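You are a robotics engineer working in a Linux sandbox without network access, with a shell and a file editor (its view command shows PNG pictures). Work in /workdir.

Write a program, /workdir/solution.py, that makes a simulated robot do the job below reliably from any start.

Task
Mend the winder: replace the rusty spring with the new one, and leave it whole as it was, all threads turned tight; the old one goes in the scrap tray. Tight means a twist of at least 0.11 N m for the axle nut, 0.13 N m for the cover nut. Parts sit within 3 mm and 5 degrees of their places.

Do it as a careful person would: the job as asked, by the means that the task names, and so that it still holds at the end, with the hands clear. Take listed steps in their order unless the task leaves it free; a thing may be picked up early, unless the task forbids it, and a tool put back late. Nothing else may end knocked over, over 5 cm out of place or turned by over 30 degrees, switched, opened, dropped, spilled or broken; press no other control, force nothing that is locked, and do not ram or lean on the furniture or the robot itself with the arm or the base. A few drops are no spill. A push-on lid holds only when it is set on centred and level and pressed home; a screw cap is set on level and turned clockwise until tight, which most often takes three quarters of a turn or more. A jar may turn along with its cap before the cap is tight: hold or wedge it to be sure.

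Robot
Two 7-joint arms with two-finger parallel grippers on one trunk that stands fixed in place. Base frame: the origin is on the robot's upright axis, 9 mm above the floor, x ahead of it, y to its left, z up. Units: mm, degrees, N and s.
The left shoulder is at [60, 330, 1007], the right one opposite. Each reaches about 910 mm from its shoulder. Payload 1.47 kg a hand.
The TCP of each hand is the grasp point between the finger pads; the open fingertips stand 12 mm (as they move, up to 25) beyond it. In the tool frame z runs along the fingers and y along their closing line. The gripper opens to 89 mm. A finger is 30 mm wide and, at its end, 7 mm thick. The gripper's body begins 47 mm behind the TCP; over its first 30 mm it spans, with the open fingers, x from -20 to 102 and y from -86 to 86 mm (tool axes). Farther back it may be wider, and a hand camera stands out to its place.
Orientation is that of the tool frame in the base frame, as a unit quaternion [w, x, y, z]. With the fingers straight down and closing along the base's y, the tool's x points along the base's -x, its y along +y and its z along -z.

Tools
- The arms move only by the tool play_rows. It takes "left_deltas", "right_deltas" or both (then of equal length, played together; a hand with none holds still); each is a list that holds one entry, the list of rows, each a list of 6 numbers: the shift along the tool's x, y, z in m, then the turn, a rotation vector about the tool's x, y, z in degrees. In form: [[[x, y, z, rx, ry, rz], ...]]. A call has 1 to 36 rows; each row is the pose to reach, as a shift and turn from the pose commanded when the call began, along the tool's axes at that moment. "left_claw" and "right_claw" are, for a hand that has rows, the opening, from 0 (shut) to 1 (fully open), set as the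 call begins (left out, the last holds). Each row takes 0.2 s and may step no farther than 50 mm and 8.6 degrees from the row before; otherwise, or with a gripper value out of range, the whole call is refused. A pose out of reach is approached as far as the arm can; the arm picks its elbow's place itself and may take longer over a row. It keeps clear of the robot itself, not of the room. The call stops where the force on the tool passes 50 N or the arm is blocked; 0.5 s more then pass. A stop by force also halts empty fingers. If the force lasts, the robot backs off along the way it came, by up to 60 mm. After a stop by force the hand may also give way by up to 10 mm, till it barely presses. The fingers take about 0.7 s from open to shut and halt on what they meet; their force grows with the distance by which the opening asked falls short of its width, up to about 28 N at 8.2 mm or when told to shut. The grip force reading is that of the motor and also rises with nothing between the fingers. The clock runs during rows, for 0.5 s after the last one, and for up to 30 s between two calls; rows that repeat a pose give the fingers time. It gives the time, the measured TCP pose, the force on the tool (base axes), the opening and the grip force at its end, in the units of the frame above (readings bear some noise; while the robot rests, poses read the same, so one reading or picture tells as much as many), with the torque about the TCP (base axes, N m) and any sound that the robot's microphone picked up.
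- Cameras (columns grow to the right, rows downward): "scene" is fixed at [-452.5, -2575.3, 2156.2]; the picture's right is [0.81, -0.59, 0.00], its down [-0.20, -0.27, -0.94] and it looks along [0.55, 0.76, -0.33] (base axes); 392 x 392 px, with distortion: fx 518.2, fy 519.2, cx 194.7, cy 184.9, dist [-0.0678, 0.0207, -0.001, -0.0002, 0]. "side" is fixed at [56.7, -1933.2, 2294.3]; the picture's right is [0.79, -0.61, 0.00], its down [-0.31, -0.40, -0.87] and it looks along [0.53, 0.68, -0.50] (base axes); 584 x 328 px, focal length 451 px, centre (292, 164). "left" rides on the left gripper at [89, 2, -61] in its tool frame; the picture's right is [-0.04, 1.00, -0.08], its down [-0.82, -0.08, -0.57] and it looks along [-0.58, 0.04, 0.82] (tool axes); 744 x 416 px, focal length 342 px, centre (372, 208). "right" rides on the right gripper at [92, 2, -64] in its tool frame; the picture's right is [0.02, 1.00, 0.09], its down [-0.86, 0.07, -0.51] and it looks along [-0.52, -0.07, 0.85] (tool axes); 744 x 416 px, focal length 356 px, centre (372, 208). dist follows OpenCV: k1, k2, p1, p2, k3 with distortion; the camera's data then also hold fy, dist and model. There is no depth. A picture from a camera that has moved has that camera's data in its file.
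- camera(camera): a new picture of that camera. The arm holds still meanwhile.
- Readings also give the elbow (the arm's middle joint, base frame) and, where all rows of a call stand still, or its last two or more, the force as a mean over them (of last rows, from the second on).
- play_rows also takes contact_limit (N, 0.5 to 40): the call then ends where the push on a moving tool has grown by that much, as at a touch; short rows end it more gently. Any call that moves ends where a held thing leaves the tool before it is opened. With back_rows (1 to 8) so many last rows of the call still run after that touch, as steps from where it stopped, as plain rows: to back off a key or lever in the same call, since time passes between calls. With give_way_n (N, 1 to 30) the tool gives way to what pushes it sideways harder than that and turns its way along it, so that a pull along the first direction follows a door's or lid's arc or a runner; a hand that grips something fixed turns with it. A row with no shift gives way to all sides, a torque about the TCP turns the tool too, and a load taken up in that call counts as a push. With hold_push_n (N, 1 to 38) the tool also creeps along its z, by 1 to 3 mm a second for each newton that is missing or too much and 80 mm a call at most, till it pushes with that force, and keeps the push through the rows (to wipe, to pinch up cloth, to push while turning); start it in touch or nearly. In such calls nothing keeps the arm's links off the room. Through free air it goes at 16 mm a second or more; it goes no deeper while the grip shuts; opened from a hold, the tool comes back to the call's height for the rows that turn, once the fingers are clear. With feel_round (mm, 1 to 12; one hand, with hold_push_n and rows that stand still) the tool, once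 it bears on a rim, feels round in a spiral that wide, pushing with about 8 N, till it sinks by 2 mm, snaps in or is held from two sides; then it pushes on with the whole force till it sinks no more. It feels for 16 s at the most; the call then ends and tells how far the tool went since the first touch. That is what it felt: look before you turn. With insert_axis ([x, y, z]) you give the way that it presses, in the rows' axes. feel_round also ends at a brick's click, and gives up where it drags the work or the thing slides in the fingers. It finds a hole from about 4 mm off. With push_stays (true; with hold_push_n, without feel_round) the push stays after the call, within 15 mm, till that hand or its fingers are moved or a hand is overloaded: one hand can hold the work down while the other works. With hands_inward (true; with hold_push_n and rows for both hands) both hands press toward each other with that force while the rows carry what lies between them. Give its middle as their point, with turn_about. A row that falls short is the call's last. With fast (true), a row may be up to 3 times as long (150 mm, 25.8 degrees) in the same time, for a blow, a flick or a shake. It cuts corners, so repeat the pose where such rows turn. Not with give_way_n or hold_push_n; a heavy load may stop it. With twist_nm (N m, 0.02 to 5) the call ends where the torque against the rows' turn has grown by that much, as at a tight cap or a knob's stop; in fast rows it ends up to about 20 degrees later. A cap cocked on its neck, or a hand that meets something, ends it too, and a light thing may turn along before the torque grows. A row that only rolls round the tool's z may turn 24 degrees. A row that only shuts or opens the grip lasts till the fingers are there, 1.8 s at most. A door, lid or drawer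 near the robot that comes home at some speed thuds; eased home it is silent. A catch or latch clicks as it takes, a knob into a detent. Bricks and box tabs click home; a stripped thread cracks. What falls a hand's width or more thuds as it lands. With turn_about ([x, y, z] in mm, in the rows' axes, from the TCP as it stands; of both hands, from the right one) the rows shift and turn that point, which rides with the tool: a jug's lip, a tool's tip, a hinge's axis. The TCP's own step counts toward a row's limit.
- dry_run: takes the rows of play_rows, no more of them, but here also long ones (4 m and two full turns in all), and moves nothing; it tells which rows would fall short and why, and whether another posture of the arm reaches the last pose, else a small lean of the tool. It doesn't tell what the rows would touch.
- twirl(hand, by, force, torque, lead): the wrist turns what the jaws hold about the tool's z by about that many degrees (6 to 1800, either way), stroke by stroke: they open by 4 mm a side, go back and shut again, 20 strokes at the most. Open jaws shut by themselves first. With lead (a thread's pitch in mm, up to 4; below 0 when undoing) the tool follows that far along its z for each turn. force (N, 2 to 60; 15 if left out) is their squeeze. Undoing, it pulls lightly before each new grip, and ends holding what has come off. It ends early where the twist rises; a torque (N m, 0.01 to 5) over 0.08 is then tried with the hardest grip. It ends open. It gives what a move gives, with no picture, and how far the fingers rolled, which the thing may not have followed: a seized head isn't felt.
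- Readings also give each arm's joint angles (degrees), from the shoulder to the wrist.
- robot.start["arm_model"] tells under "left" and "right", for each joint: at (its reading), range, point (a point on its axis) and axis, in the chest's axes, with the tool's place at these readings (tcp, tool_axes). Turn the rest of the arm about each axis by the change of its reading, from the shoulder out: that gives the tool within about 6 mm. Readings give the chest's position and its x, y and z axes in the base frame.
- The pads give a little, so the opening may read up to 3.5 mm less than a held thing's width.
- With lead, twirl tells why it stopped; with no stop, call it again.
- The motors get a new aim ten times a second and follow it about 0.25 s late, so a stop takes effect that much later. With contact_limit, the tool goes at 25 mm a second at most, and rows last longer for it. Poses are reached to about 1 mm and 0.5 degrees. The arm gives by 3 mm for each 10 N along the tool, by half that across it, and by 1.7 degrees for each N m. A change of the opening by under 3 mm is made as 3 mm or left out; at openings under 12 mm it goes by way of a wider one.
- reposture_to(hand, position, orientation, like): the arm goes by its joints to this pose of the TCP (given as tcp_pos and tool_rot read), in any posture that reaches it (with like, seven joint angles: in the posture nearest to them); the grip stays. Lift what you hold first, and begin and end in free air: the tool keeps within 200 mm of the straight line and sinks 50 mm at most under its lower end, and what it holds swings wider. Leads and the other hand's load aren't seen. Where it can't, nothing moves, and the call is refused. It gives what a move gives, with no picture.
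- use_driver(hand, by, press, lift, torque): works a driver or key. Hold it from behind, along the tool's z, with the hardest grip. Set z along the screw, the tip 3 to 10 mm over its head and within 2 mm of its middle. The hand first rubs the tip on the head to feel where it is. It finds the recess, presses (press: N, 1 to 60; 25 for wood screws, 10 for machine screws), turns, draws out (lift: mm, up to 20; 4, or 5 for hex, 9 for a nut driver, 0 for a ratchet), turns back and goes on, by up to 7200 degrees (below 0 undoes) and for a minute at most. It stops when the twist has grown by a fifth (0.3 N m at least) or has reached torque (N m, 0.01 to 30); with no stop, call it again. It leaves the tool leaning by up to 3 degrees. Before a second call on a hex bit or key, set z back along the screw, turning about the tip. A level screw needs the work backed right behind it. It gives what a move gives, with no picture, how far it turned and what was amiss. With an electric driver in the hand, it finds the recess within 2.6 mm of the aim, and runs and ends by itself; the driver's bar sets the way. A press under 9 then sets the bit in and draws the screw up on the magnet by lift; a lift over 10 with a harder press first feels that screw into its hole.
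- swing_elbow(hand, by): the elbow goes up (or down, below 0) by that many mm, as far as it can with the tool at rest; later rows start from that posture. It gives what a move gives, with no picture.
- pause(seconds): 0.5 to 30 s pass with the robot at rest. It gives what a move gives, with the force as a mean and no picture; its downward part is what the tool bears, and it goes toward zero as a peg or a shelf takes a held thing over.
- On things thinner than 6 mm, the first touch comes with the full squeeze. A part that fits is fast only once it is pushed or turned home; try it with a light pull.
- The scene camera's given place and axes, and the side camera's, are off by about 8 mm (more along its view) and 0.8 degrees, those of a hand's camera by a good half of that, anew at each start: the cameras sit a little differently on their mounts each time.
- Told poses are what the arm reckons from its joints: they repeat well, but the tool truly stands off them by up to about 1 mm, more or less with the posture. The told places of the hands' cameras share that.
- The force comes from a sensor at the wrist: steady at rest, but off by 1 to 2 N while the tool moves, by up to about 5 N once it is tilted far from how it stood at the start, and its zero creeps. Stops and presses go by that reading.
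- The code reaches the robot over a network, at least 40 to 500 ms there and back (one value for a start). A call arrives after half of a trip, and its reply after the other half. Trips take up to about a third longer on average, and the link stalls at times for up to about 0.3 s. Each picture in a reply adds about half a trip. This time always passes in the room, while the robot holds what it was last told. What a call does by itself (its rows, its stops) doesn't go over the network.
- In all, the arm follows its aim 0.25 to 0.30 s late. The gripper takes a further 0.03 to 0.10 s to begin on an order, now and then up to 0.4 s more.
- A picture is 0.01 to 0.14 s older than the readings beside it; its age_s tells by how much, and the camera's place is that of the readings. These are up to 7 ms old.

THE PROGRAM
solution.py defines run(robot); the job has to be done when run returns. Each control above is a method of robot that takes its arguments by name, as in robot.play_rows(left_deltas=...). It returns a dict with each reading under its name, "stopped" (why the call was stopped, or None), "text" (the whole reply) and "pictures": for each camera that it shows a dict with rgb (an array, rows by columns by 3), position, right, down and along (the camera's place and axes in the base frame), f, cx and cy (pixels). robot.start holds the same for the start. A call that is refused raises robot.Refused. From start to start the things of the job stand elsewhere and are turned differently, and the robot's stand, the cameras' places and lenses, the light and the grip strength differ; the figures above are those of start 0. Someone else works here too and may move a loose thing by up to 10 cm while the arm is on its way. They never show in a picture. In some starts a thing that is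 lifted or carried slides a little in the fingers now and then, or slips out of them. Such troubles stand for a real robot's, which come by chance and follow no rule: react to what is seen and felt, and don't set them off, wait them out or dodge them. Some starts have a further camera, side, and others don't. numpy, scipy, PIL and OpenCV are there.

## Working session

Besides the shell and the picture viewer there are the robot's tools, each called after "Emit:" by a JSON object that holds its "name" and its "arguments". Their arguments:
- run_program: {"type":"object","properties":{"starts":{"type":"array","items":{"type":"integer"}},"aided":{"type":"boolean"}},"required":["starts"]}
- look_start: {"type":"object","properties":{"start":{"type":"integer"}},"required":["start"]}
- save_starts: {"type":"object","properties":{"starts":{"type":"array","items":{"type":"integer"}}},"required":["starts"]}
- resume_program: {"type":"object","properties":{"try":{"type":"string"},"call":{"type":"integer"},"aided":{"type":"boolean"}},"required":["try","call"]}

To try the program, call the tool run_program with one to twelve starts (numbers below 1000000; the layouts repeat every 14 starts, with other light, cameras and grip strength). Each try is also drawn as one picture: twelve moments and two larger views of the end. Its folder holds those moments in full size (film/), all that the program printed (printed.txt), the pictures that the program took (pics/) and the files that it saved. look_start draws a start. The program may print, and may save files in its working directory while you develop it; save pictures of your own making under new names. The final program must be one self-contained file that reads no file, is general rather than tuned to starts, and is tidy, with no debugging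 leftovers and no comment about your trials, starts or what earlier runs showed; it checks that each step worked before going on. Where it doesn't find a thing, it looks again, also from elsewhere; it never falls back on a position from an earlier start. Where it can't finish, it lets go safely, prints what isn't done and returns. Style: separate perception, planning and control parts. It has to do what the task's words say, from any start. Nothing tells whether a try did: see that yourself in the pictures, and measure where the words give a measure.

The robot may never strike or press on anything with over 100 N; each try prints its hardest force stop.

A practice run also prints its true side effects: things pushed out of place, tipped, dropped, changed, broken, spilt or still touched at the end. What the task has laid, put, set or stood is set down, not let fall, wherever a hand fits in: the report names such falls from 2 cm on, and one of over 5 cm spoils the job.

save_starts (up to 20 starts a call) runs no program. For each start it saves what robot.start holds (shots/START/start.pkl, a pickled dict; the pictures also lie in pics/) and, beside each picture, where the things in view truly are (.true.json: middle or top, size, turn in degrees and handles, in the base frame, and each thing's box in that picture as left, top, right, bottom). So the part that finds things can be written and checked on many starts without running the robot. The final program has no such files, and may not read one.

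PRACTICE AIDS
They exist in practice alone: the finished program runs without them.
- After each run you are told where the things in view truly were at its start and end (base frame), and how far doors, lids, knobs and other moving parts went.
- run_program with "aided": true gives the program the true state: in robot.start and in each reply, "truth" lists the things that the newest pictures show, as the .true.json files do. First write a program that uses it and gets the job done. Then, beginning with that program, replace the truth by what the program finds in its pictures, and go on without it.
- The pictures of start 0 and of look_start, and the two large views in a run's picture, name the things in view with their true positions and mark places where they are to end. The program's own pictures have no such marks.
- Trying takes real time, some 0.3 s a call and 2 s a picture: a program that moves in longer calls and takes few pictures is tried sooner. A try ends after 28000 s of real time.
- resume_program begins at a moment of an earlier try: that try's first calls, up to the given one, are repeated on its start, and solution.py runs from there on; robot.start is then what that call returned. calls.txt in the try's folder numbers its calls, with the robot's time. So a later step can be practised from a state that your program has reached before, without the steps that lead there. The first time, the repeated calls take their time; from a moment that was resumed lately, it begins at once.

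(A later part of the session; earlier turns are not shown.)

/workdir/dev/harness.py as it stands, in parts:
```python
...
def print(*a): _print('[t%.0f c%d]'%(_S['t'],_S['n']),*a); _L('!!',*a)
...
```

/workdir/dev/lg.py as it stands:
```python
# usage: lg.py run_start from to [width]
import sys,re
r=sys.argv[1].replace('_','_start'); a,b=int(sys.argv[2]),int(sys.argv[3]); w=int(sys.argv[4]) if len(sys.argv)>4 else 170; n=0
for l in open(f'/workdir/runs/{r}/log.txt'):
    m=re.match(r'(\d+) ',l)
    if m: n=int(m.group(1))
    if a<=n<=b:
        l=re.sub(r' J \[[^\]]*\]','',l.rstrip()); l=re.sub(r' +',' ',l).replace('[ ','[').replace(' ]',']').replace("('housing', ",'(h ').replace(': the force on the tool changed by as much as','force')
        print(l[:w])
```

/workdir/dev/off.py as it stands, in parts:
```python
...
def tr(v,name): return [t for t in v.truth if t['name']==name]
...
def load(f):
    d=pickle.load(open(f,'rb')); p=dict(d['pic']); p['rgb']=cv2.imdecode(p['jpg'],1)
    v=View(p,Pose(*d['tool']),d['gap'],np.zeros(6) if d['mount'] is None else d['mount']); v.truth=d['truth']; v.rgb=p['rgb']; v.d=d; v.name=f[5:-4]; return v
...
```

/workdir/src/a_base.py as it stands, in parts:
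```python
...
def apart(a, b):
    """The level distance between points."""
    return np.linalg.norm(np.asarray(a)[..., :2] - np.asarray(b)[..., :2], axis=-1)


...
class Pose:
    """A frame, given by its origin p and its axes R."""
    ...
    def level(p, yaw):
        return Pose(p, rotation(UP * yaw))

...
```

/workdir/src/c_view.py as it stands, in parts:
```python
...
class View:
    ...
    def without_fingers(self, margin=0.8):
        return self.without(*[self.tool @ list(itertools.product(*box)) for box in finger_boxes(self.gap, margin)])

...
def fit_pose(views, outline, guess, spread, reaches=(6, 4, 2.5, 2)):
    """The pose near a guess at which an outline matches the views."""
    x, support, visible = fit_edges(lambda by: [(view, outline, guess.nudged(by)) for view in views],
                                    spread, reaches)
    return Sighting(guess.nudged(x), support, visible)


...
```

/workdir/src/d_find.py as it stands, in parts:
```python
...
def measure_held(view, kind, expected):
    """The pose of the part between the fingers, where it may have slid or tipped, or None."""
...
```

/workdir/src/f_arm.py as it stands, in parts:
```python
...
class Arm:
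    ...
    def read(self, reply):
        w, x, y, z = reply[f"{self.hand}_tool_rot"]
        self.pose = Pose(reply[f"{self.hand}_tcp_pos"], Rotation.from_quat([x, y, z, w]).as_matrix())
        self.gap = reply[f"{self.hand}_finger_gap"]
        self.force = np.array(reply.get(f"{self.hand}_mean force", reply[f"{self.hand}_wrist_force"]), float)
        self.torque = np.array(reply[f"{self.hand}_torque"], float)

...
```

Emit:
{"name": "resume_program", "arguments": {"try": "014_start2", "call": 172}}

```text
start 2: the program ran to its end; ended at 426 s after 16 calls; force stops 1, the hardest at 50 N; side effects: none; picture: runs/015_start2/film.png
truly, at the start (base frame, mm): new spring middle [705.0, -38.0, 753.0], turned 76.0 degrees; winder cover middle [726.0, 116.0, 785.0], turned -89.0 degrees; cover nut middle [683.0, 177.0, 792.0], turned -89.0 degrees; winder scrap top [705.0, -140.0, 751.0], turned 7.0 degrees; winder work board middle [685.0, 115.0, 744.0], turned -89.0 degrees; scrap tray middle [705.0, -140.0, 759.0], turned 7.0 degrees; winder housing middle [726.0, 116.0, 773.0], turned -89.0 degrees
truly, at the end (base frame, mm): new spring middle [705.0, -38.0, 753.0], turned 76.0 degrees; strap reel middle [725.0, 138.0, 776.0], turned -89.0 degrees; winder cover middle [726.0, 293.0, 769.0], turned -89.0 degrees; cover nut middle [618.0, 230.0, 753.0], turned -29.0 degrees; winder scrap top [705.0, -140.0, 751.0], turned 7.0 degrees; winder housing middle [726.0, 116.0, 773.0], turned -89.0 degrees; winder work board middle [686.0, 115.0, 744.0], turned -89.0 degrees; scrap tray middle [705.0, -140.0, 759.0], turned 7.0 degrees; shutter winder leaflet middle [1026.0, 94.0, 865.0], turned -78.0 degrees
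0 stopped in row 1 (left hand): the force on the tool passed its limit at 50 N (the readings are from after the stop); the commanded pose is now the measured one [724.7, 138.1, 804.9] [0.4, -0.3, 0.5] 29.9 27.8
t: 399.2
left_tcp_pos: [724.7, 138.1, 804.9]
left_tool_rot: [0.001, 1.0, 0.006, -0.001]
left_wrist_force: [0.4, -0.3, 0.5]
left_mean force: [-0.33, 0.12, 2.49]
left_torque: [0.06, 0.03, -0.02]
left_finger_gap: 29.9
left_grip_force: 27.8
left_joint angles: [15.5, 56.4, 1.0, 58.5, -0.8, 65.2, 17.2]
left_elbow: [322.8, 255.9, 1126.0]
right_tcp_pos: [619.6, -330.4, 978.0]
right_tool_rot: [-0.001, 1.0, 0.003, 0.0]
right_wrist_force: [-0.5, 0.9, -0.1]
right_mean force: [-0.63, 0.72, -0.03]
right_torque: [-0.14, -0.09, 0.01]
right_finger_gap: 88.9
right_grip_force: 0.0
right_joint angles: [0.0, 16.9, -0.1, 93.6, 0.2, 69.5, -0.5]
right_elbow: [196.0, -330.1, 1272.2]
left joints allow a turn about the tool's z of: [210.0, -170.0]
chest position: [-0.0, 0.1, 1007.1]
chest axes: [[1.0, 0.0, 0.0], [0.0, 1.0, 0.0], [0.0, 0.0, 1.0]]
head pan, tilt: [-5.6, 46.0]
stops so far: 1, the hardest at 50 N
sto
1 None [724.6, 138.1, 806.2] [0.4, -0.2, 0.6] 29.9 28.3
2 None [724.6, 138.1, 806.2] [0.3, -0.1, 0.6] 29.9 28.3
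3 None [724.7, 138.2, 805.8] [0.4, -0.7, 0.3] 29.9 27.6
4 None [724.7, 138.3, 805.8] [0.5, -0.4, 0.3] 29.9 27.7
5 None [724.7, 138.3, 805.8] [0.6, -0.5, 0.2] 29.9 28.2
6 None [724.7, 138.3, 805.8] [0.4, -0.3, 0.1] 29.9 28.6
7 None [724.7, 138.3, 805.9] [0.4, -0.3, 0.1] 29.9 27.9
```

```bash
cd /workdir && cat > solution.py <<'EOF'
import numpy as np
def run(robot):
    def go(rows,**k):
        r=robot.play_rows(left_deltas=[[[x/1000,y/1000,z/1000,0,0,0] for x,y,z in rows]],**k)
        return r
    def show(tag,r): print(tag,(r['stopped'] or '')[28:80],r['left_tcp_pos'],r.get('left_mean force',r['left_wrist_force']),r['left_finger_gap'],r['left_grip_force'])
    z=[(0,0,0)]*3
    for g in (33,29.5,26,22,15):
        show(g,go(z,left_claw=g/89))
    # set the reel down again and again
    for k in range(10):
        go([(0,0,-3),(0,0,-6),(0,0,-6)])
        r=go([(0,0,1.2*i) for i in range(1,9)],contact_limit=3); show('down',r)
        if k%2: 
            go(z,left_claw=39/89); show('close',go(z,left_claw=15/89))
    print(r['text'][-200:])
EOF
```

```text
(no output)
```

Emit:
{"name": "resume_program", "arguments": {"try": "014_start2", "call": 172}}

```text
start 2: the program ran to its end; ended at 465 s after 35 calls; force stops 0; side effects: winder reel is still touched; picture: runs/016_start2/film.png
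truly, at the start (base frame, mm): new spring middle [705.0, -38.0, 753.0], turned 76.0 degrees; winder cover middle [726.0, 116.0, 785.0], turned -89.0 degrees; cover nut middle [683.0, 177.0, 792.0], turned -89.0 degrees; winder scrap top [705.0, -140.0, 751.0], turned 7.0 degrees; winder work board middle [685.0, 115.0, 744.0], turned -89.0 degrees; scrap tray middle [705.0, -140.0, 759.0], turned 7.0 degrees; winder housing middle [726.0, 116.0, 773.0], turned -89.0 degrees
truly, at the end (base frame, mm): new spring middle [705.0, -38.0, 753.0], turned 76.0 degrees; strap reel middle [725.0, 138.0, 776.0], turned -97.0 degrees; guide roller middle [696.0, 65.0, 763.0], turned -91.0 degrees; guide roller middle [728.0, 66.0, 763.0], turned -89.0 degrees; winder cover middle [726.0, 292.0, 769.0], turned -89.0 degrees; axle nut middle [632.0, 275.0, 753.0], turned 38.0 degrees; cover nut middle [618.0, 230.0, 753.0], turned -29.0 degrees; cover nut middle [637.0, -51.0, 753.0], turned 163.0 degrees; winder scrap top [705.0, -140.0, 751.0], turned 7.0 degrees; winder housing middle [725.0, 116.0, 773.0], turned -89.0 degrees; winder work board middle [686.0, 115.0, 744.0], turned -89.0 degrees; scrap tray middle [705.0, -140.0, 759.0], turned 7.0 degrees; shutter winder leaflet middle [1026.0, 94.0, 865.0], turned -78.0 degrees
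33  [724.6, 136.9, 805.3] [0.18, -0.38, 0.88] 33.1 0.0
29.5  [724.6, 136.9, 805.3] [0.21, -0.36, 0.89] 29.9 1.1
26  [724.5, 137.1, 805.2] [0.8, -0.19, 0.97] 29.5 18.1
22  [724.5, 137.1, 805.2] [0.74, -0.23, 0.55] 29.5 27.6
15  [724.5, 137.1, 805.2] [0.79, -0.21, 0.47] 29.5 27.4
down : the force on the tool changed by as much as was as [724.9, 137.5, 805.3] [0.7, -0.2, 0.8] 29.5 27.2
down : the force on the tool changed by as much as was as [725.0, 137.1, 805.3] [1.1, -0.3, 0.7] 29.5 27.4
close  [725.0, 137.1, 805.3] [0.79, -0.28, 0.44] 29.5 27.6
down : the force on the tool changed by as much as was as [724.8, 137.6, 804.8] [0.6, -0.3, 0.7] 29.5 27.9
down : the force on the tool changed by as much as was as [725.3, 137.7, 804.6] [0.9, 0.0, 1.0] 29.5 27.5
close  [725.3, 137.7, 804.6] [0.54, 0.03, 0.8] 29.5 28.1
down : the force on the tool changed by as much as was as [725.3, 137.9, 804.3] [0.8, -0.2, -0.4] 29.5 27.7
down : the force on the tool changed by as much as was as [725.4, 137.6, 804.1] [0.7, -0.1, 0.4] 29.5 27.5
close  [725.0, 137.7, 804.1] [0.25, -0.18, 0.57] 29.5 28.1
down : the force on the tool changed by as much as was as [725.1, 137.3, 804.1] [0.5, 0.0, 0.4] 29.5 28.1
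down : the force on the tool changed by as much as was as [724.9, 137.4, 804.2] [0.6, 0.0, 0.7] 29.5 27.8
close  [724.9, 137.5, 804.3] [0.24, 0.13, 0.75] 29.5 27.9
down : the force on the tool changed by as much as was as [725.1, 137.6, 804.1] [0.5, -0.2, 0.2] 29.5 27.7
down : the force on the tool changed by as much as was as [725.1, 137.6, 804.3] [0.5, -0.5, 0.5] 29.5 27.8
close  [725.0, 137.6, 804.3] [0.05, -0.26, 0.49] 29.5 27.9
0.0, 1.0]]
head pan, tilt: [-5.6, 46.0]
stopped in row 8 (left hand): the force on the tool changed by as much as was asked; the commanded pose now lies on the row's line, as far along as the tool got
```

```bash
cd /workdir && cat > dev/held.py <<'EOF'
exec(open('dev/off.py').read())
KINDS={k.name:k for k in (COVER,COVER_NUT,AXLE_NUT,REEL,NEW_SPRING,RUSTY_SPRING)}
NAMES={'reel':'strap reel','cover':'winder cover'}
def pics(pat,who):
    for f in sorted(glob.glob('runs/'+pat+'/v*.pkl')):
        d=pickle.load(open(f,'rb'))
        if who in d['who']: yield load(f)
def truth(v,kind,near):
    ts=tr(v,NAMES.get(kind.name,kind.name))
    if not ts: return None,None
    t=min(ts,key=lambda t:apart(t['centre'],near))
    T=Pose.level([*t['centre'][:2],t['centre'][2]-t['size'][2]/2],t['yaw'])
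    if kind is COVER: T=T@Pose((-22,0,0))
    return T,t['tilt']
EOF
cat > /tmp/t.py <<'EOF'
exec(open('dev/held.py').read())
for v in pics('01[34]_*','check_hold'):
    k=KINDS[v.d['part']]; E=v.tool@Pose(*v.d['hold']); T,tilt=truth(v,k,E.p)
    if T is None: continue
    w=v.without_fingers()
    s0=fit_pose([w],k.outline,E,(1,1,0.5,0,0,0),(5,3,2,2))
    s1=fit_pose([w],k.outline,E,(1.5,1.5,1.5,2,2,0),(5,3,2,2))
    h=measure_held(v,k,E)
    print('%-18s %-12s tl%2.0f exp %s l%.1f tilt%d | fixed %s s%.2f v%.2f | free l%.1f s%.2f | now %s'%(v.name,k.name,v.tool.lean,(E.p-T.p).round(1),E.lean,tilt,(s0.pose.p-T.p).round(1),s0.support,s0.visible,s1.pose.lean,s1.support,h and '%s l%.1f'%((h.p-T.p).round(1),h.lean)))
EOF
python /tmp/t.py | sort -k2,3 | sed 's/  */ /g;s/_start/_/'
```

```text
013_0/v039 axle nut tl 0 exp [ 0.5 0.1 -0. ] l0.0 tilt0 | fixed [ 0.2 0.1 -0.3] s0.98 v0.81 | free l0.7 s1.00 | now [ 0.4 0. -0.1] l0.7
013_8/v037 axle nut tl 0 exp [ 0.5 -0.7 -0.5] l0.3 tilt0 | fixed [-0.2 -0.7 -0.8] s0.98 v0.81 | free l1.3 s0.98 | now [ 0.3 -0.6 -0.4] l1.3
014_1/v037 axle nut tl 0 exp [-0.2 -0.5 -0.6] l0.1 tilt0 | fixed [-0.4 -0.6 -0.8] s0.98 v0.77 | free l0.8 s0.98 | now [ 0.1 -0.5 -0.4] l0.8
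014_2/v047 axle nut tl 0 exp [-0.8 -0.7 -0.6] l0.3 tilt0 | fixed [-0.5 -0.7 -0.9] s1.00 v0.81 | free l0.8 s1.00 | now [-0. -0.6 -0.6] l0.8
014_5/v035 axle nut tl 0 exp [-0.8 -0.6 -0.1] l0.1 tilt0 | fixed [-0.5 -0.6 -0.7] s0.96 v0.77 | free l0.9 s0.98 | now [-0.2 -0.5 -0.5] l0.9
014_6/v044 axle nut tl 0 exp [ 0.7 0.3 -0.9] l0.1 tilt0 | fixed [ 0.3 0.3 -0.8] s0.93 v0.81 | free l0.9 s0.95 | now [ 0.9 0.4 -0.4] l0.9
014_7/v040 axle nut tl 0 exp [-0.8 -0.8 -1. ] l0.1 tilt0 | fixed [-0.9 -0.8 -1.3] s0.96 v0.77 | free l0.4 s0.98 | now [-0.6 -0.8 -1.1] l0.4
013_0/v043 cover tl 1 exp [0.1 0.2 0. ] l0.3 tilt0 | fixed [ 0. -0.1 0.1] s0.88 v0.70 | free l0.6 s0.92 | now [-0. 0. 0.] l0.5
013_8/v041 cover tl 0 exp [-0.1 -1.1 -1.3] l0.1 tilt0 | fixed [-0.4 -1. -1.1] s0.92 v0.69 | free l0.1 s0.92 | now [-0.5 -1. -1. ] l0.1
014_1/v044 cover tl 0 exp [-0.9 -0.5 -0.8] l0.1 tilt0 | fixed [-0.8 -0.3 -1.1] s0.90 v0.70 | free l0.0 s0.90 | now [-0.7 -0.3 -1.1] l0.1
014_2/v051 cover tl 0 exp [-0.5 0.2 -0.4] l0.3 tilt0 | fixed [-0.3 0.2 -0.9] s0.91 v0.71 | free l0.2 s0.91 | now [-0.3 0.2 -0.9] l0.2
014_5/v039 cover tl 1 exp [-1. -0.5 -0.5] l0.4 tilt0 | fixed [-0.9 -0.4 -0.9] s0.85 v0.72 | free l0.3 s0.94 | now [-0.6 -0.3 -0.9] l0.2
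014_6/v048 cover tl 0 exp [ 0.1 0.5 -1.1] l0.2 tilt0 | fixed [ 0. 0.7 -0.9] s0.95 v0.70 | free l0.3 s0.96 | now [-0.1 0.7 -0.9] l0.3
014_7/v044 cover tl 0 exp [-0.7 -0.5 -1. ] l0.2 tilt0 | fixed [-0.4 -0.3 -1.1] s0.85 v0.70 | free l0.4 s0.92 | now [-0.5 -0.5 -0.9] l0.4
013_0/v047 cover nut tl25 exp [ 0.6 -0.1 0.5] l0.2 tilt0 | fixed [0.3 0. 0.1] s0.72 v0.82 | free l0.2 s0.72 | now [ 0.6 -0.3 -0.1] l4.1
013_8/v045 cover nut tl20 exp [ 1.1 -1.1 0.2] l0.3 tilt0 | fixed [ 0.6 -0.9 0.4] s0.84 v0.80 | free l0.2 s0.82 | now [ 0.7 -1. -0.5] l4.8
013_8/v049 cover nut tl 0 exp [ 0.4 -1.3 -0.8] l0.3 tilt0 | fixed [-0. -1.3 -0.9] s0.96 v0.78 | free l2.3 s1.00 | now [ 0.6 -1.3 -0.6] l2.3
014_1/v048 cover nut tl30 exp [-0.3 0.3 -0.4] l0.2 tilt0 | fixed [ 0. 0.2 -0.5] s0.66 v0.79 | free l0.5 s0.61 | now [-0.1 0.2 4.1] l12.7
014_1/v052 cover nut tl30 exp [-0.4 0.1 -1.4] l0.3 tilt0 | fixed [ 0.3 -0.2 -1.4] s0.68 v0.79 | free l1.0 s0.67 | now [ 0.3 -0.2 -1.3] l0.5
014_1/v056 cover nut tl 0 exp [ 0.2 -0.3 -0.3] l0.1 tilt0 | fixed [-0.6 -0.3 -0.8] s0.94 v0.78 | free l2.2 s1.00 | now [-0.2 -0.3 -0.9] l2.2
014_2/v055 cover nut tl24 exp [-0.1 -0.6 -2.6] l0.5 tilt2 | fixed [-0.7 -0.3 -2.1] s0.56 v0.79 | free l3.3 s0.61 | now [ -4.2 0.9 -11. ] l17.6
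014_2/v059 cover nut tl 0 exp [-0.4 -0. -0.9] l0.3 tilt0 | fixed [-0.7 -0. -1.4] s0.90 v0.75 | free l1.8 s1.00 | now [-0.3 0. -1.5] l1.8
014_5/v043 cover nut tl25 exp [-0.6 -0.9 -0.7] l0.2 tilt0 | fixed [-0.1 -1.1 -0.8] s0.76 v0.82 | free l0.9 s0.73 | now [ 0.5 -1. -2. ] l8.1
014_5/v047 cover nut tl 0 exp [-1.4 -0.6 -0.3] l0.3 tilt0 | fixed [-1.2 -0.5 -0.8] s0.98 v0.72 | free l1.9 s1.00 | now [-0.6 -0.5 -0.7] l1.9
014_6/v055 cover nut tl30 exp [-0. -0.3 -1.2] l0.4 tilt0 | fixed [ 0.3 -0.4 -0.6] s0.66 v0.79 | free l1.2 s0.65 | now [ 1.9 -1. 5.5] l5.8
014_6/v061 cover nut tl30 exp [ 1.2 -0.4 -1.7] l0.1 tilt0 | fixed [ 1.1 -0.3 -1. ] s0.76 v0.80 | free l0.6 s0.78 | now [ 1.1 -0.9 -1.5] l4.7
014_6/v065 cover nut tl30 exp [ 0.9 0.1 -1.6] l0.1 tilt0 | fixed [ 0.6 0.1 -0.9] s0.75 v0.79 | free l0.5 s0.77 | now [ 0.8 0.1 -0.1] l0.1
014_6/v069 cover nut tl30 exp [ 1.3 -0.5 -1.7] l0.3 tilt0 | fixed [ 1.3 -0.5 -1.1] s0.70 v0.77 | free l0.5 s0.67 | now [ 1.4 -0.6 -0.6] l0.1
014_6/v073 cover nut tl30 exp [ 0.9 0.3 -0.8] l0.2 tilt0 | fixed [ 1. 0.1 -0.2] s0.77 v0.79 | free l0.6 s0.74 | now [ 0.5 0.4 -0.6] l2.1
014_7/v048 cover nut tl25 exp [-0.6 -0.3 -0.9] l0.3 tilt0 | fixed [-0.4 -0.4 -1.5] s0.78 v0.82 | free l2.0 s0.78 | now [-0.5 -0.5 -1.9] l2.0
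014_7/v052 cover nut tl 0 exp [-0.8 -0.6 -0.5] l0.2 tilt0 | fixed [-1.1 -0.8 -1.1] s0.88 v0.80 | free l1.5 s0.96 | now [-0.4 -0.8 -0.9] l1.5
013_0/v031 new spring tl 0 exp [ 0.5 -0.3 0.5] l0.2 tilt0 | fixed [ 0.4 -0.1 0.4] s0.87 v0.80 | free l0.6 s0.88 | now [ 0.8 -0.2 0.8] l0.6
013_8/v029 new spring tl 0 exp [ 0.3 -0.8 -0.4] l0.2 tilt0 | fixed [ 0. -0.8 -0.5] s0.94 v0.78 | free l0.9 s0.95 | now [ 0.6 -0.9 0. ] l0.9
014_1/v029 new spring tl 0 exp [ 0.2 -0.2 -0.6] l0.2 tilt0 | fixed [-0.4 -0.2 -0.6] s0.93 v0.81 | free l0.9 s0.95 | now [ 0.2 -0.2 -0.1] l0.9
014_2/v039 new spring tl 0 exp [-1.3 -0.8 -0.9] l0.3 tilt0 | fixed [-0.8 -0.8 -0.8] s0.93 v0.79 | free l0.6 s0.94 | now [-0.3 -0.8 -0.4] l0.6
014_5/v027 new spring tl 0 exp [-1.5 -0.1 -0.7] l0.2 tilt0 | fixed [-1.1 0. -0.5] s0.91 v0.81 | free l2.2 s0.80 | now [-0.2 -0.1 0.2] l0.7
014_6/v036 new spring tl 0 exp [ 0.5 0.6 -1.2] l0.1 tilt0 | fixed [ 0.3 0.6 -1. ] s0.92 v0.83 | free l1.8 s0.74 | now [ 0.6 0.2 -1.3] l2.2
014_7/v029 new spring tl 0 exp [-0.8 -0.8 -0.2] l0.1 tilt0 | fixed [-0.6 -0.8 -0.1] s0.92 v0.82 | free l0.4 s0.92 | now [-0.2 -0.7 0.2] l0.4
013_0/v035 reel tl 0 exp [0. 0.4 0.1] l0.1 tilt0 | fixed [-0.3 0.4 0.6] s0.74 v0.82 | free l1.3 s0.77 | now [-0.6 -0.1 -0.3] l1.3
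013_8/v033 reel tl 0 exp [-0.4 -1.2 -0.3] l0.5 tilt0 | fixed [-0.3 -1.3 0.2] s0.83 v0.82 | free l1.7 s0.79 | now [-0.3 -1.2 0.1] l0.3
014_1/v033 reel tl 0 exp [-1.5 -0.4 -0.6] l0.1 tilt0 | fixed [-1.4 -0.8 -0.8] s0.71 v0.83 | free l1.1 s0.71 | now [-1. -0.9 -1.1] l1.6
014_2/v043 reel tl 0 exp [-1.6 -0.8 -0.4] l0.3 tilt0 | fixed [-1.2 -0.8 0.2] s0.72 v0.83 | free l0.3 s0.73 | now [-6.2 -0.9 -4.3] l2.4
014_5/v031 reel tl 0 exp [-1.6 -1. -0.3] l0.2 tilt0 | fixed [-1. -0.9 0.2] s0.74 v0.83 | free l0.5 s0.75 | now [-1.2 -1.5 -1.3] l1.5
014_6/v040 reel tl 0 exp [-0.7 0.5 -0.9] l0.1 tilt0 | fixed [-1.1 0.1 -1.2] s0.68 v0.83 | free l1.4 s0.78 | now [-1.5 0.1 -1.2] l1.4
014_7/v036 reel tl 0 exp [-0.9 -0.7 -1. ] l0.2 tilt0 | fixed [-0.6 -0.7 -0.5] s0.72 v0.83 | free l0.3 s0.74 | now [-0.9 -1.2 -1.5] l1.1
013_0/v025 rusty spring tl 0 exp [0.3 1. 0.1] l0.2 tilt0 | fixed [-0.6 0.7 -1.1] s0.80 v0.82 | free l0.5 s0.75 | now [-1. 0.6 -1.6] l0.7
013_8/v023 rusty spring tl 0 exp [-0.2 -0.4 -0.1] l0.4 tilt0 | fixed [-0.5 -0.4 -0.5] s0.74 v0.82 | free l0.2 s0.80 | now [-0.8 -0.3 -0.8] l0.2
014_1/v023 rusty spring tl 0 exp [-0.3 -0.5 -1.2] l0.1 tilt0 | fixed [-0.4 -0.5 -1.4] s0.79 v0.81 | free l1.1 s0.84 | now [-1. -0.5 -1.9] l1.1
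014_2/v033 rusty spring tl 0 exp [ 1. 0.4 -0.9] l0.1 tilt0 | fixed [ 0.7 0.3 -0.9] s0.79 v0.79 | free l0.7 s0.80 | now [ 1.3 0.5 -0.4] l1.0
014_4/v023 rusty spring tl 0 exp [ 0.6 -0.2 0.1] l0.3 tilt0 | fixed [ 0.6 -0.1 -0.2] s0.75 v0.82 | free l0.6 s0.83 | now [ 1. -0.2 0.3] l1.0
014_5/v023 rusty spring tl15 exp [-0.4 -1.8 -0.2] l0.2 tilt0 | fixed [ 0.8 -0.7 1. ] s0.86 v0.83 | free l1.1 s0.86 | now [ 0.6 -0.9 0.7] l1.0
014_6/v032 rusty spring tl15 exp [ 0.5 0. -1.8] l0.1 tilt0 | fixed [ 0.5 0. -1.3] s0.86 v0.84 | free l0.8 s0.83 | now [ 0.2 0. -1.6] l0.8
014_7/v023 rusty spring tl 0 exp [-0.1 -0.2 0.4] l0.2 tilt0 | fixed [-0.1 -0.3 -0.3] s0.78 v0.81 | free l0.3 s0.73 | now [-0.6 -0.4 -0.8] l0.7
014_9/v025 rusty spring tl15 exp [ 2.1 -0.8 1.3] l0.2 tilt0 | fixed [ 1.4 -0.6 0.6] s0.83 v0.76 | free l1.1 s0.83 | now [ 1.5 -0.7 0.8] l2.1
013_13/v037 axle nut tl 0 exp [-1.6 -0.4 -0.7] l0.4 tilt0 | fixed [-1.1 -0.3 -0.9] s0.98 v0.77 | free l0.3 s0.98 | now [-0.9 -0.4 -0.8] l0.3
014_10/v041 axle nut tl 0 exp [ 0.8 -1. -1.9] l0.4 tilt0 | fixed [ 0.2 -1. -1.8] s0.98 v0.83 | free l0.7 s0.98 | now [ 0.4 -0.9 -1.6] l0.7
014_11/v040 axle nut tl 0 exp [ 0.5 -0.1 0.2] l0.1 tilt0 | fixed [-0.1 -0.1 0. ] s1.00 v0.80 | free l0.4 s0.98 | now [ 0. -0. 0.1] l0.4
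014_12/v037 axle nut tl 0 exp [-0.2 -1.2 0.4] l0.3 tilt0 | fixed [-0.3 -1.1 0.2] s0.98 v0.79 | free l0.6 s0.96 | now [ 0.1 -1.1 0.5] l0.6
014_14/v037 axle nut tl 1 exp [ 0.5 -0.2 -2.2] l0.4 tilt0 | fixed [-0.1 -0.2 -2.3] s0.98 v0.82 | free l0.6 s0.97 | now [-0.1 -0.2 -2.3] l0.6
013_13/v041 cover tl 0 exp [-2.2 -1.2 0.8] l0.2 tilt0 | fixed [-1.3 -1.3 0.3] s0.88 v0.70 | free l0.1 s0.90 | now [-1.3 -1.2 0.1] l0.2
014_10/v045 cover tl 0 exp [ 0.4 -1.3 -1.7] l0.2 tilt0 | fixed [ 0.2 -1.2 -1. ] s0.91 v0.64 | free l0.0 s0.90 | now [ 0. -1.1 -1. ] l0.0
014_11/v044 cover tl 0 exp [ 0.6 -0.7 0.1] l0.4 tilt0 | fixed [ 0.2 -0.7 0.2] s0.92 v0.54 | free l0.4 s0.90 | now [ 0.1 -0.7 0.2] l0.3
014_12/v041 cover tl 0 exp [-0.7 -0.8 0.2] l0.3 tilt0 | fixed [-0.6 -0.9 -0.1] s0.93 v0.69 | free l0.1 s0.95 | now [-0.6 -0.8 -0.2] l0.1
014_14/v041 cover tl 0 exp [ 0.1 -0.4 -2.3] l0.2 tilt0 | fixed [-0.2 -0.5 -1.9] s0.86 v0.70 | free l0.2 s0.88 | now [-0.4 -0.5 -1.9] l0.2
013_13/v045 cover nut tl25 exp [-1. -0.2 -0.5] l0.1 tilt0 | fixed [-0.2 -0.5 -0.8] s0.63 v0.78 | free l0.8 s0.62 | now [ 0.1 -0.3 -1.4] l5.2
013_13/v049 cover nut tl 0 exp [-1.4 -0.5 -0.6] l0.4 tilt0 | fixed [-1.1 -0.4 -1.2] s0.90 v0.75 | free l1.8 s1.00 | now [-0.7 -0.6 -1.2] l1.8
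014_10/v049 cover nut tl21 exp [ 0.6 -1.2 -1.1] l0.6 tilt0 | fixed [ 0.2 -1. -0.9] s0.79 v0.77 | free l0.6 s0.77 | now [ 0.4 -1.3 -0.7] l3.7
014_10/v053 cover nut tl 0 exp [ 0.2 -1. -1.9] l0.4 tilt0 | fixed [-0.3 -1. -1.9] s0.92 v0.80 | free l2.4 s1.00 | now [ 0.5 -1. -1.5] l2.4
014_11/v048 cover nut tl25 exp [ 0.3 -0.5 -0. ] l0.1 tilt0 | fixed [ 0.1 -0.4 -0.5] s0.73 v0.82 | free l0.7 s0.68 | now [ 0.6 -0.4 -0.9] l6.7
014_11/v052 cover nut tl25 exp [ 0.8 -1.1 -0.1] l0.1 tilt0 | fixed [ 0.3 -0.9 -0.5] s0.64 v0.76 | free l0.8 s0.64 | now [ 0.7 -0.4 -0.9] l5.7
014_11/v056 cover nut tl25 exp [ 0. -0.4 0.2] l0.1 tilt0 | fixed [-0.2 -0.3 -0.2] s0.60 v0.82 | free l2.9 s0.59 | now [-0.2 -0.7 -0.6] l4.2
014_11/v060 cover nut tl25 exp [ 0.1 -0.4 0.1] l0.1 tilt0 | fixed [-0.1 -0.2 -0.2] s0.63 v0.82 | free l3.9 s0.78 | now [ 0.3 -0.1 -0.6] l4.7
014_11/v064 cover nut tl25 exp [ 0.3 -1.1 -0.2] l0.1 tilt0 | fixed [-0. -0.9 -0.7] s0.58 v0.81 | free l3.0 s0.68 | now [ 0.2 -1.4 -0.7] l4.5
014_11/v068 cover nut tl25 exp [ 0.7 -1.1 -0.2] l0.3 tilt0 | fixed [ 0.4 -0.9 -0.6] s0.63 v0.82 | free l3.5 s0.73 | now [ 0.7 -0.6 -1. ] l4.9
014_12/v045 cover nut tl25 exp [-0.9 -0.9 0.2] l0.1 tilt0 | fixed [ 0. -1.2 -0.1] s0.82 v0.82 | free l1.0 s0.82 | now [-0.1 -1.3 -0.3] l1.0
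014_12/v049 cover nut tl 0 exp [-0.2 -0.8 0.3] l0.2 tilt0 | fixed [-0.6 -0.7 -0.3] s0.98 v0.74 | free l2.1 s1.00 | now [-0.2 -0.7 -0.2] l2.1
014_14/v045 cover nut tl25 exp [ 0.3 -0.9 -2. ] l0.3 tilt0 | fixed [ 0.1 -0.8 -2.4] s0.80 v0.82 | free l1.8 s0.82 | now [-0. -0.8 -2.9] l1.2
014_14/v049 cover nut tl 0 exp [-1. -0.6 -1.6] l0.2 tilt0 | fixed [-2. -0.7 -2.3] s1.00 v0.78 | free l2.0 s1.00 | now [-1.6 -0.7 -2.3] l2.0
013_13/v029 new spring tl 0 exp [-1.1 -1.1 -0.7] l0.2 tilt0 | fixed [-0.5 -1.1 -0.9] s0.84 v0.79 | free l0.7 s0.94 | now [ 0.1 -1.1 -0.4] l0.7
014_10/v033 new spring tl 0 exp [ 1.1 -1. -1.7] l0.2 tilt0 | fixed [ 0.4 -0.9 -1.2] s0.92 v0.80 | free l2.2 s0.74 | now [ 0.9 -1. -0.7] l0.7
014_11/v032 new spring tl 0 exp [ 1. -0.2 -0. ] l0.1 tilt0 | fixed [ 0.2 -0.3 0.2] s0.91 v0.63 | free l0.8 s0.91 | now [ 0.6 -0.3 0.4] l0.8
014_12/v029 new spring tl 0 exp [-1.6 -1. -0.1] l0.2 tilt0 | fixed [-1. -0.9 -0.2] s0.94 v0.81 | free l0.6 s0.95 | now [-0.6 -1. 0.1] l0.6
014_14/v029 new spring tl 0 exp [-0.6 -0.8 -1.5] l0.0 tilt0 | fixed [-0.7 -0.8 -0.8] s0.94 v0.81 | free l1.9 s0.72 | now [-0.4 -0.9 -0.6] l0.4
013_13/v033 reel tl 0 exp [-1.8 -0.8 -0.6] l0.3 tilt0 | fixed [-1.1 -0.9 -0.1] s0.80 v0.82 | free l0.7 s0.71 | now [-1.8 -1.3 -1.2] l1.4
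014_10/v037 reel tl 0 exp [ 0. -0.8 -1.4] l0.2 tilt0 | fixed [-0.3 -0.7 -1.7] s0.69 v0.82 | free l0.8 s0.64 | now [-4.1 -0.4 -4.6] l0.4
014_11/v036 reel tl 0 exp [ 0.6 -0.3 -0.9] l0.1 tilt0 | fixed [-0.3 -0.3 -1.7] s0.70 v0.77 | free l1.1 s0.74 | now [ 0.1 -0.9 -1.2] l1.3
014_12/v033 reel tl 0 exp [-0.8 -0.5 0. ] l0.2 tilt0 | fixed [-0.3 -0.5 0.6] s0.82 v0.82 | free l0.2 s0.82 | now [-0.4 -0.5 0.6] l0.2
014_14/v033 reel tl 0 exp [-0.5 0. -1.5] l0.1 tilt0 | fixed [-1.3 -0.1 -1.7] s0.65 v0.83 | free l1.1 s0.73 | now [-1.1 -0.6 -1.9] l1.7
013_13/v023 rusty spring tl 0 exp [-1.2 1.4 0.1] l0.3 tilt1 | fixed [-1.2 1.5 -0.6] s0.84 v0.82 | free l0.6 s0.94 | now [-1.4 1.3 -1. ] l0.6
014_10/v023 rusty spring tl 0 exp [ 0.7 -0.6 -1.7] l0.3 tilt0 | fixed [ 0.7 -0.6 -1.2] s0.78 v0.81 | free l0.7 s0.76 | now [ 1.1 -0.6 -0.8] l0.9
014_11/v023 rusty spring tl 0 exp [-0.1 0.4 -0.5] l0.1 tilt0 | fixed [-0.7 0.1 -0.9] s0.78 v0.83 | free l0.5 s0.82 | now [-0.2 0.4 -0.4] l0.9
014_12/v023 rusty spring tl15 exp [-0.7 -0.1 -0.7] l0.1 tilt0 | fixed [0.2 0.3 0.1] s0.88 v0.84 | free l0.9 s0.88 | now [-0.1 0.2 -0.2] l0.9
014_14/v023 rusty spring tl 0 exp [-0.2 0.4 -1.7] l0.4 tilt0 | fixed [-0.1 0.5 -1.3] s0.79 v0.80 | free l0.4 s0.76 | now [-0.3 0.3 -1.7] l0.4
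014_17/v023 rusty spring tl30 exp [-0.1 -0.4 0.7] l0.3 tilt0 | fixed [ 0.1 -0.4 0.8] s0.60 v0.83 | free l6.5 s0.74 | now [-0.6 0.3 -0.8] l8.2
014_17/v028 rusty spring tl30 exp [ 0.7 -1. 0.3] l0.1 tilt0 | fixed [ 0.8 -1. 0.5] s0.64 v0.83 | free l6.0 s0.78 | now [-0.3 -0.2 -1.6] l9.1
014_17/v033 rusty spring tl30 exp [-0. -1.2 0.6] l0.3 tilt0 | fixed [ 0.1 -1.2 0.8] s0.65 v0.82 | free l6.3 s0.78 | now [-0.9 -0.7 -1.1] l8.1
014_17/v038 rusty spring tl30 exp [-0. -0.7 0.7] l0.2 tilt0 | fixed [ 0.2 -0.9 0.5] s0.67 v0.84 | free l5.7 s0.77 | now [-0.7 -0.1 -1.3] l8.4
014_17/v043 rusty spring tl30 exp [ 0. -0.7 0.5] l0.4 tilt0 | fixed [ 0.3 -0.9 0.6] s0.62 v0.84 | free l6.1 s0.78 | now [-0.8 -0.1 -1.5] l9.8
014_17/v048 rusty spring tl30 exp [ 0.4 -0.6 1. ] l0.4 tilt0 | fixed [ 0.7 -0.7 1.2] s0.64 v0.79 | free l5.4 s0.71 | now [-1.5 0.5 -1.6] l16.5
```

```bash
cd /workdir && python dev/lg.py 014_9 160 182 170; python dev/lg.py 014_2 372 392 170
```

```text
160 t346 L swing<unscrew<remove [743.4 145.1 815.5] y-150.1 l0.3 g30.4 F [0.2 -0.4 0.1] Tz0.00
161 t349 L swing<unscrew<remove [743.2 145. 816.1] y150.2 l0.1 g23.6 F [0.1 -0.5 -0.2] Tz0.01
162 t353 L swing<unscrew<remove [743.2 144.9 815.1] y-150.3 l0.1 g30.4 F [0.3 0. -0.3] Tz0.00
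163 t354 L move<draw_off<unscrew [743.1 144.7 821.2] y-150.0 l0.1 g30.4 F [0.3 -0.5 0.4] Tz0.00
164 t355 L grip<close_on<draw_off [743.4 144.7 821.7] y-150.0 l0.1 g30.4 F [0.1 -0.4 -0.1] Tz0.00
165 t357 L grip<close_on<draw_off [743.5 144.8 822.1] y-150.0 l0.1 g22.3 F [0.1 -0.4 -0.1] Tz0.00
166 t358 L swing<draw_off<unscrew [743.4 144.3 822.1] y-130.1 l0.0 g22.3 F [0. 0.1 -0.1] Tz0.00
167 t359 L swing<draw_off<unscrew [743.3 144.2 823.7] y-120.1 l0.1 g22.3 F [0.2 0.2 -0.2] Tz0.01
168 t360 L swing<draw_off<unscrew [743.6 144.3 825.7] y-109.8 l0.1 g22.3 F [-0.2 -0.5 0.2] Tz0.00
169 t362 L swing<draw_off<unscrew [743.2 144.8 828.5] y-100.0 l0.2 g22.3 F [0. -0.4 -0.1] Tz0.00
170 t364 L swing<unscrew<remove [743.7 144.5 828.2] y0.1 l0.1 g22.3 F [0.1 -0.4 -0.9] Tz-0.01
 spot axle nut [659.4 315.9 747.]
171 t367 L move<go<lay_down [659.3 316.3 831.4] y0.1 l0.2 g22.3 F [0. -0.2 -0.1] Tz0.01
172 t369 L slide<lay_down<park [659.3 315.4 796.1] y0.0 l0.2 g22.3 F [0.2 -0.3 0.5] Tz0.00 STOP 9 force was asked; the comman
!! While trying to take off the axle nut: the axle nut found no footing.
 spot axle nut [614.4 315.9 747.]
173 t372 L move<go<lay_down [613.5 315.7 831.7] y0.0 l0.1 g22.3 F [0. -0.3 0.] Tz0.01
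174 t376 L slide<lay_down<park [614.4 316.2 773.2] y0.0 l0.0 g22.3 F [0.1 -0.6 0.] Tz0.01 STOP 18 force was asked; the comma
175 t378 L grip<release<lay_down [614.4 316.2 773.2] y0.1 l0.0 g32.4 F [-0.1 -0.6 0.1] Tz0.01
176 t379 L move<release<lay_down [614.6 316. 834.7] y0.0 l0.1 g32.4 F [0. -0.3 0.] Tz0.00
177 t382 L move<go<view_of [578.3 308.7 883.7] y-1.4 l20.2 g88.8 F [0.2 -0.7 -0.1] Tz0.01
178 PIC v016 view_of<find<remove (h [746.0, 123.0, 771.0], -83.0, 0)
179 t384 L move<go<view_of [580. 378.9 884.5] y6.4 l20.1 g88.8 F [0.2 -0.8 0.1] Tz0.03
180 PIC v017 view_of<find<remove (h [746.0, 123.0, 771.0], -83.0, 0)
 = search axle nut [614.9 315.9 746.] y66.7 l0.0 true [614. 316. 745.5] y-112 tilt 0 ERR [0.9 -0.1 0.5]
## 5 take off the reel call 180 t 383.6 cpu 3
181 t387 L move<go<view_of [706.4 145. 899.9] y-15.2 l20.2 g88.8 F [-0.1 -0.5 -0.1] Tz0.01
182 PIC v018 view_of<find<remove (h [746.0, 123.0, 771.0], -83.0, 0)
 = spot8 z762 reel [743.6 144.6 762.8] y0.0 l0.0 true [743. 145. 762.] y-84 tilt 0 ERR [0.6 -0.4 0.8]
372 t817 L grip<release<put_on [725.3 136.4 813.3] y0.7 l0.3 g51.1 F [-0.1 -0.3 0.1] Tz0.00
373 t819 L move<release<put_on [725. 136.5 839.9] y0.7 l0.3 g51.1 F [0.1 -0.1 -0.2] Tz-0.01
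374 t821 L move<go<view_of [674.6 44.5 891.3] y-25.2 l19.9 g88.9 F [-0.3 -0.1 -0.2] Tz0.02
375 PIC v052 view_of<check_home<install (h [726.0, 115.0, 773.0], -89.0, 0)
 = winder winder housing [725.5 136. 746.6] y-89.3 l0.0 true [725.6 137. 748.] y-89 tilt 0 ERR [-0.2 -1. -1.4]
 = rise -0.0 cover [725.5 136. 762.6] y-89.3 l0.0 true [725.6 137. 763.5] y-89 tilt 0 ERR [-0.2 -1. -0.9]
## 12 fit the cover nut call 375 t 820.9 cpu 9
376 t824 L move<go<view_of [610.6 -30.6 885.9] y-33.3 l19.9 g88.9 F [0.2 -0.2 -0.1] Tz0.00
377 PIC v053 view_of<find<install (h [726.0, 115.0, 773.0], -89.0, 0)
 = spot8 z747 cover nut [636.8 -51.8 746.9] y0.0 l0.0 true [637. -51. 747.] y163 tilt 0 ERR [-0.2 -0.8 -0.1]
 grip L 25 y1 t25
 grip L 25 y1 t25
378 t826 L move<go<straddle [632.8 -51.8 824.3] y0.5 l25.2 g28.8 F [-0.3 -0.2 0.1] Tz0.01
379 PIC v054 straddle<pick<pick_loose (h [726.0, 115.0, 773.0], -89.0, 0)
 = spot10 z747 cover nut [636.9 -51.7 746.9] y0.0 l0.0 true [637. -51. 747.] y163 tilt 0 ERR [-0.1 -0.7 -0.1]
 = measure cover nut [636.9 -51.7 746.9] y0.0 l0.0 true [637. -51. 747.] y163 tilt 0 ERR [-0.1 -0.7 -0.1]
380 t828 L move<straddle<pick [633.5 -51.6 799.7] y0.5 l25.2 g28.8 F [-0.3 0.1 0.] Tz-0.01
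381 t831 L slide<straddle<pick [633.2 -51.2 777.8] y0.5 l25.2 g28.8 F [-0.3 -0.4 0.1] Tz0.02
382 t832 L grip<close_on<pick [633.2 -51.3 778.1] y0.5 l25.2 g28.8 F [-0.3 -0.3 0.1] Tz0.02
383 t834 L grip<close_on<pick [633.3 -51.4 778.4] y0.5 l24.7 g18.7 F [-0.1 -0.3 0.6] Tz0.02
384 t835 L slide<pick<pick_loose [632.9 -51.2 787.7] y0.5 l24.7 g18.7 F [0. -0.7 0.1] Tz0.04
385 t839 L move<go<put_on [764. 54. 834.6] y-21.1 l24.5 g18.4 F [-0.1 -0.4 0.] Tz0.02
386 PIC v055 check_hold<put_on<install (h [726.0, 115.0, 773.0], -89.0, 0)
 = held cover nut [767. 52.1 804.1] y-21.3 l7.2 true [767. 53. 806.] y137 tilt 2 ERR [-0. -0.9 -1.9]
 = expected cover nut [766.9 52.4 803.4] y-21.7 l0.5 true [767. 53. 806.] y137 tilt 2 ERR [-0.1 -0.6 -2.6]
 = winder winder housing [725.9 135.6 747.2] y-89.3 l0.0 true [725.6 137. 748.] y-89 tilt 0 ERR [0.3 -1.4 -0.8]
387 t841 L move<put_on<install [767.9 51.5 830.6] y-21.6 l17.7 g18.4 F [0.2 -0.6 0.1] Tz0.02
388 t842 L move<put_on<install [767.3 51.3 827.9] y-21.6 l17.7 g18.4 F [0. -0.7 0.1] Tz0.04
389 t847 L press<put_on<install [767.8 52.8 821.2] y-21.6 l17.6 g18.4 F [-1.5 0.9 4.2] Tz0.02 STOP 5 : it sank and bears again, or is held from two sides; the commanded t
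390 t849 L grip<screw<put_on [767.8 52.8 821.2] y-21.6 l17.6 g26.6 F [-0.2 -0.4 0.1] Tz0.01
391 t850 L move<screw<put_on [765.2 54.3 817.6] y-21.5 l25.3 g26.6 F [-0.1 -0.6 0.1] Tz0.05
392 t852 L swing<screw<put_on [765.1 50. 817.5] y38.4 l24.9 g26.6 F [0.1 -0.3 0.4] Tz0.02
```

```bash
cd /workdir && grep 'spot cover \|spot axle\|spot cover nut' runs/014_start9/log.txt; python - <<'EOF'
import pickle,glob
for n in (13,14,15,16):
    d=pickle.load(open('/workdir/runs/014_start9/v%03d.pkl'%n,'rb'))
    print(n,d['who'],[(t['name'],t['centre'],t['yaw']) for t in d['truth'] if 'cover' in t['name']])
EOF
```

```text
   spot cover nut [602.4 252.9 747. ]
   spot cover nut [626.4 -77.1 747. ]
   spot cover [716.4 321.9 747. ]
   spot axle nut [659.4 315.9 747. ]
   spot axle nut [614.4 315.9 747. ]
13 straddle<pick<remove [('winder cover', [746.0, 124.0, 784.0], -83.0), ('cover nut', [602.0, 252.0, 752.0], 146.0)]
14 view_of<find<remove [('winder cover', [716.0, 299.0, 767.0], -91.0), ('cover nut', [602.0, 252.0, 752.0], 146.0), ('cover nut', [622.0, -75.0, 752.0], -55.0)]
15 straddle<unscrew<remove [('winder cover', [716.0, 299.0, 767.0], -91.0), ('cover nut', [602.0, 252.0, 752.0], 146.0), ('cover nut', [622.0, -75.0, 752.0], -55.0)]
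16 view_of<find<remove [('winder cover', [716.0, 299.0, 767.0], -91.0), ('cover nut', [602.0, 252.0, 752.0], 146.0)]
```

```bash
cd /workdir && for f in runs/01[1234]_start*/log.txt; do grep -B1 -A14 'slipped out' $f | grep 'left the tool\|slipped\|= search\|= spot' | sed "s/ J \[[^]]*\]//; s/  */ /g; s/STOP.*//" | cut -c1-130 | awk -v f=${f:5:12} '/slipped/{k=0} /search|spot/{if($0~/None/||k++)next} {print f,$0}' | grep -v 'While'; done; python - <<'EOF'
import json,glob
for f in sorted(glob.glob('/workdir/shots/*/pics/*scene*.true.json')):
    d=json.load(open(f)); d=d if isinstance(d,list) else d.get('things',d)
    print(f.split('/')[3],[(t['centre'][:2],t.get('tilt')) for t in d if t['name']=='new spring'],end='; ')
EOF
```

```text
014_start10/ 217 t470 L move<go<lay_down [782.7 -6.4 820.2] y-24.8 l25.0 g35.9 F [ 1.2 -1.3 -1.2] Tz0.03 
014_start10/  = search new spring [792.1 -4.8 734.4] y0.1 l0.0 true [792. -4. 736.] y-172 tilt 0 ERR [ 0.1 -0.8 -1.6]
014_start2/l 204 t463 R move<go<scrap [ 693.8 -136.8 807.9] y6.2 l0.3 g36.0 F [-0.3 0.5 -0.5] Tz0.01 
014_start2/l  = search rusty spring [ 617.2 -116.7 750. ] y6.3 l10.2 true [ 616. -117. 747.] y-80 tilt 0 ERR [1.2 0.3 3. ]
014_start6/l 175 t404 L slide<pick<remove [735.9 141. 831.2] y3.8 l0.3 g14.9 F [-0.1 0.2 -0.2] Tz-0.02 
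014_start6/l  = search reel [735.5 141.1 753.3] y-86.6 l0.0 true [735. 141. 754.] y-87 tilt 0 ERR [ 0.5 0.1 -0.7]
014_start6/l 186 t422 L slide<pick<remove [735.5 140.9 827.4] y3.4 l0.2 g14.9 F [-0.2 0.3 -0.2] Tz-0.02 
014_start6/l  = search reel [735.6 141.8 753.2] y-86.6 l0.0 true [735. 141. 754.] y-89 tilt 0 ERR [ 0.6 0.8 -0.8]
014_start6/l 198 t442 L move<go<lay_down [607. 159.2 836.1] y3.6 l0.4 g14.9 F [-0.2 0.1 -0.3] Tz-0.01 
014_start6/l  = search reel [626.4 161.4 741. ] y-85.6 l8.0 true [624. 161. 742.] y-90 tilt 6 ERR [ 2.4 0.4 -1. ]
014_start6/l 357 t758 L move<go<put_on [689.4 50.9 829.7] y-8.9 l29.9 g4.0 F [ 1. -0.3 0.4] Tz-0.01 
014_start6/l  = search cover nut [614.5 32.2 736.5] y-12.1 l0.0 true [614. 32. 738.] y-27 tilt 0 ERR [ 0.5 0.2 -1.5]
014_start7/l 258 t499 L move<go<put_on [612.5 75.3 840.2] y6.8 l0.4 g15.1 F [ 0.3 0.2 -0.5] Tz-0.01 
014_start7/l  = search reel [588.7 71.8 742.1] y0.0 l0.0 true [589. 72. 742.] y-85 tilt 0 ERR [-0.3 -0.2 0.1]
0 [([815.0, -34.0], 0)]; 1 [([654.0, -69.0], 0)]; 10 [([792.0, -5.0], 0)]; 11 [([694.0, -20.0], 0)]; 12 [([697.0, -51.0], 0)]; 13 [([662.0, -58.0], 0)]; 14 [([815.0, -34.0], 0)]; 15 [([654.0, -69.0], 0)]; 16 [([705.0, -38.0], 0)]; 17 [([640.0, 1.0], 0)]; 18 [([821.0, -20.0], 0)]; 19 [([610.0, 52.0], 0)]; 2 [([705.0, -38.0], 0)]; 28 [([815.0, -34.0], 0)]; 29 [([654.0, -69.0], 0)]; 3 [([640.0, 1.0], 0)]; 30 [([705.0, -38.0], 0)]; 31 [([640.0, 1.0], 0)]; 32 [([821.0, -20.0], 0)]; 33 [([610.0, 52.0], 0)]; 4 [([821.0, -20.0], 0)]; 42 [([815.0, -34.0], 0)]; 43 [([654.0, -68.0], 0)]; 44 [([705.0, -38.0], 0)]; 45 [([640.0, 1.0], 0)]; 5 [([610.0, 52.0], 0)]; 56 [([815.0, -34.0], 0)]; 57 [([654.0, -68.0], 0)]; 6 [([645.0, 82.0], 0)]; 7 [([725.0, -86.0], 0)]; 70 [([815.0, -34.0], 0)]; 71 [([654.0, -68.0], 0)]; 8 [([766.0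, 14.0], 0)]; 9 [([624.0, 75.0], 0)]; 
```

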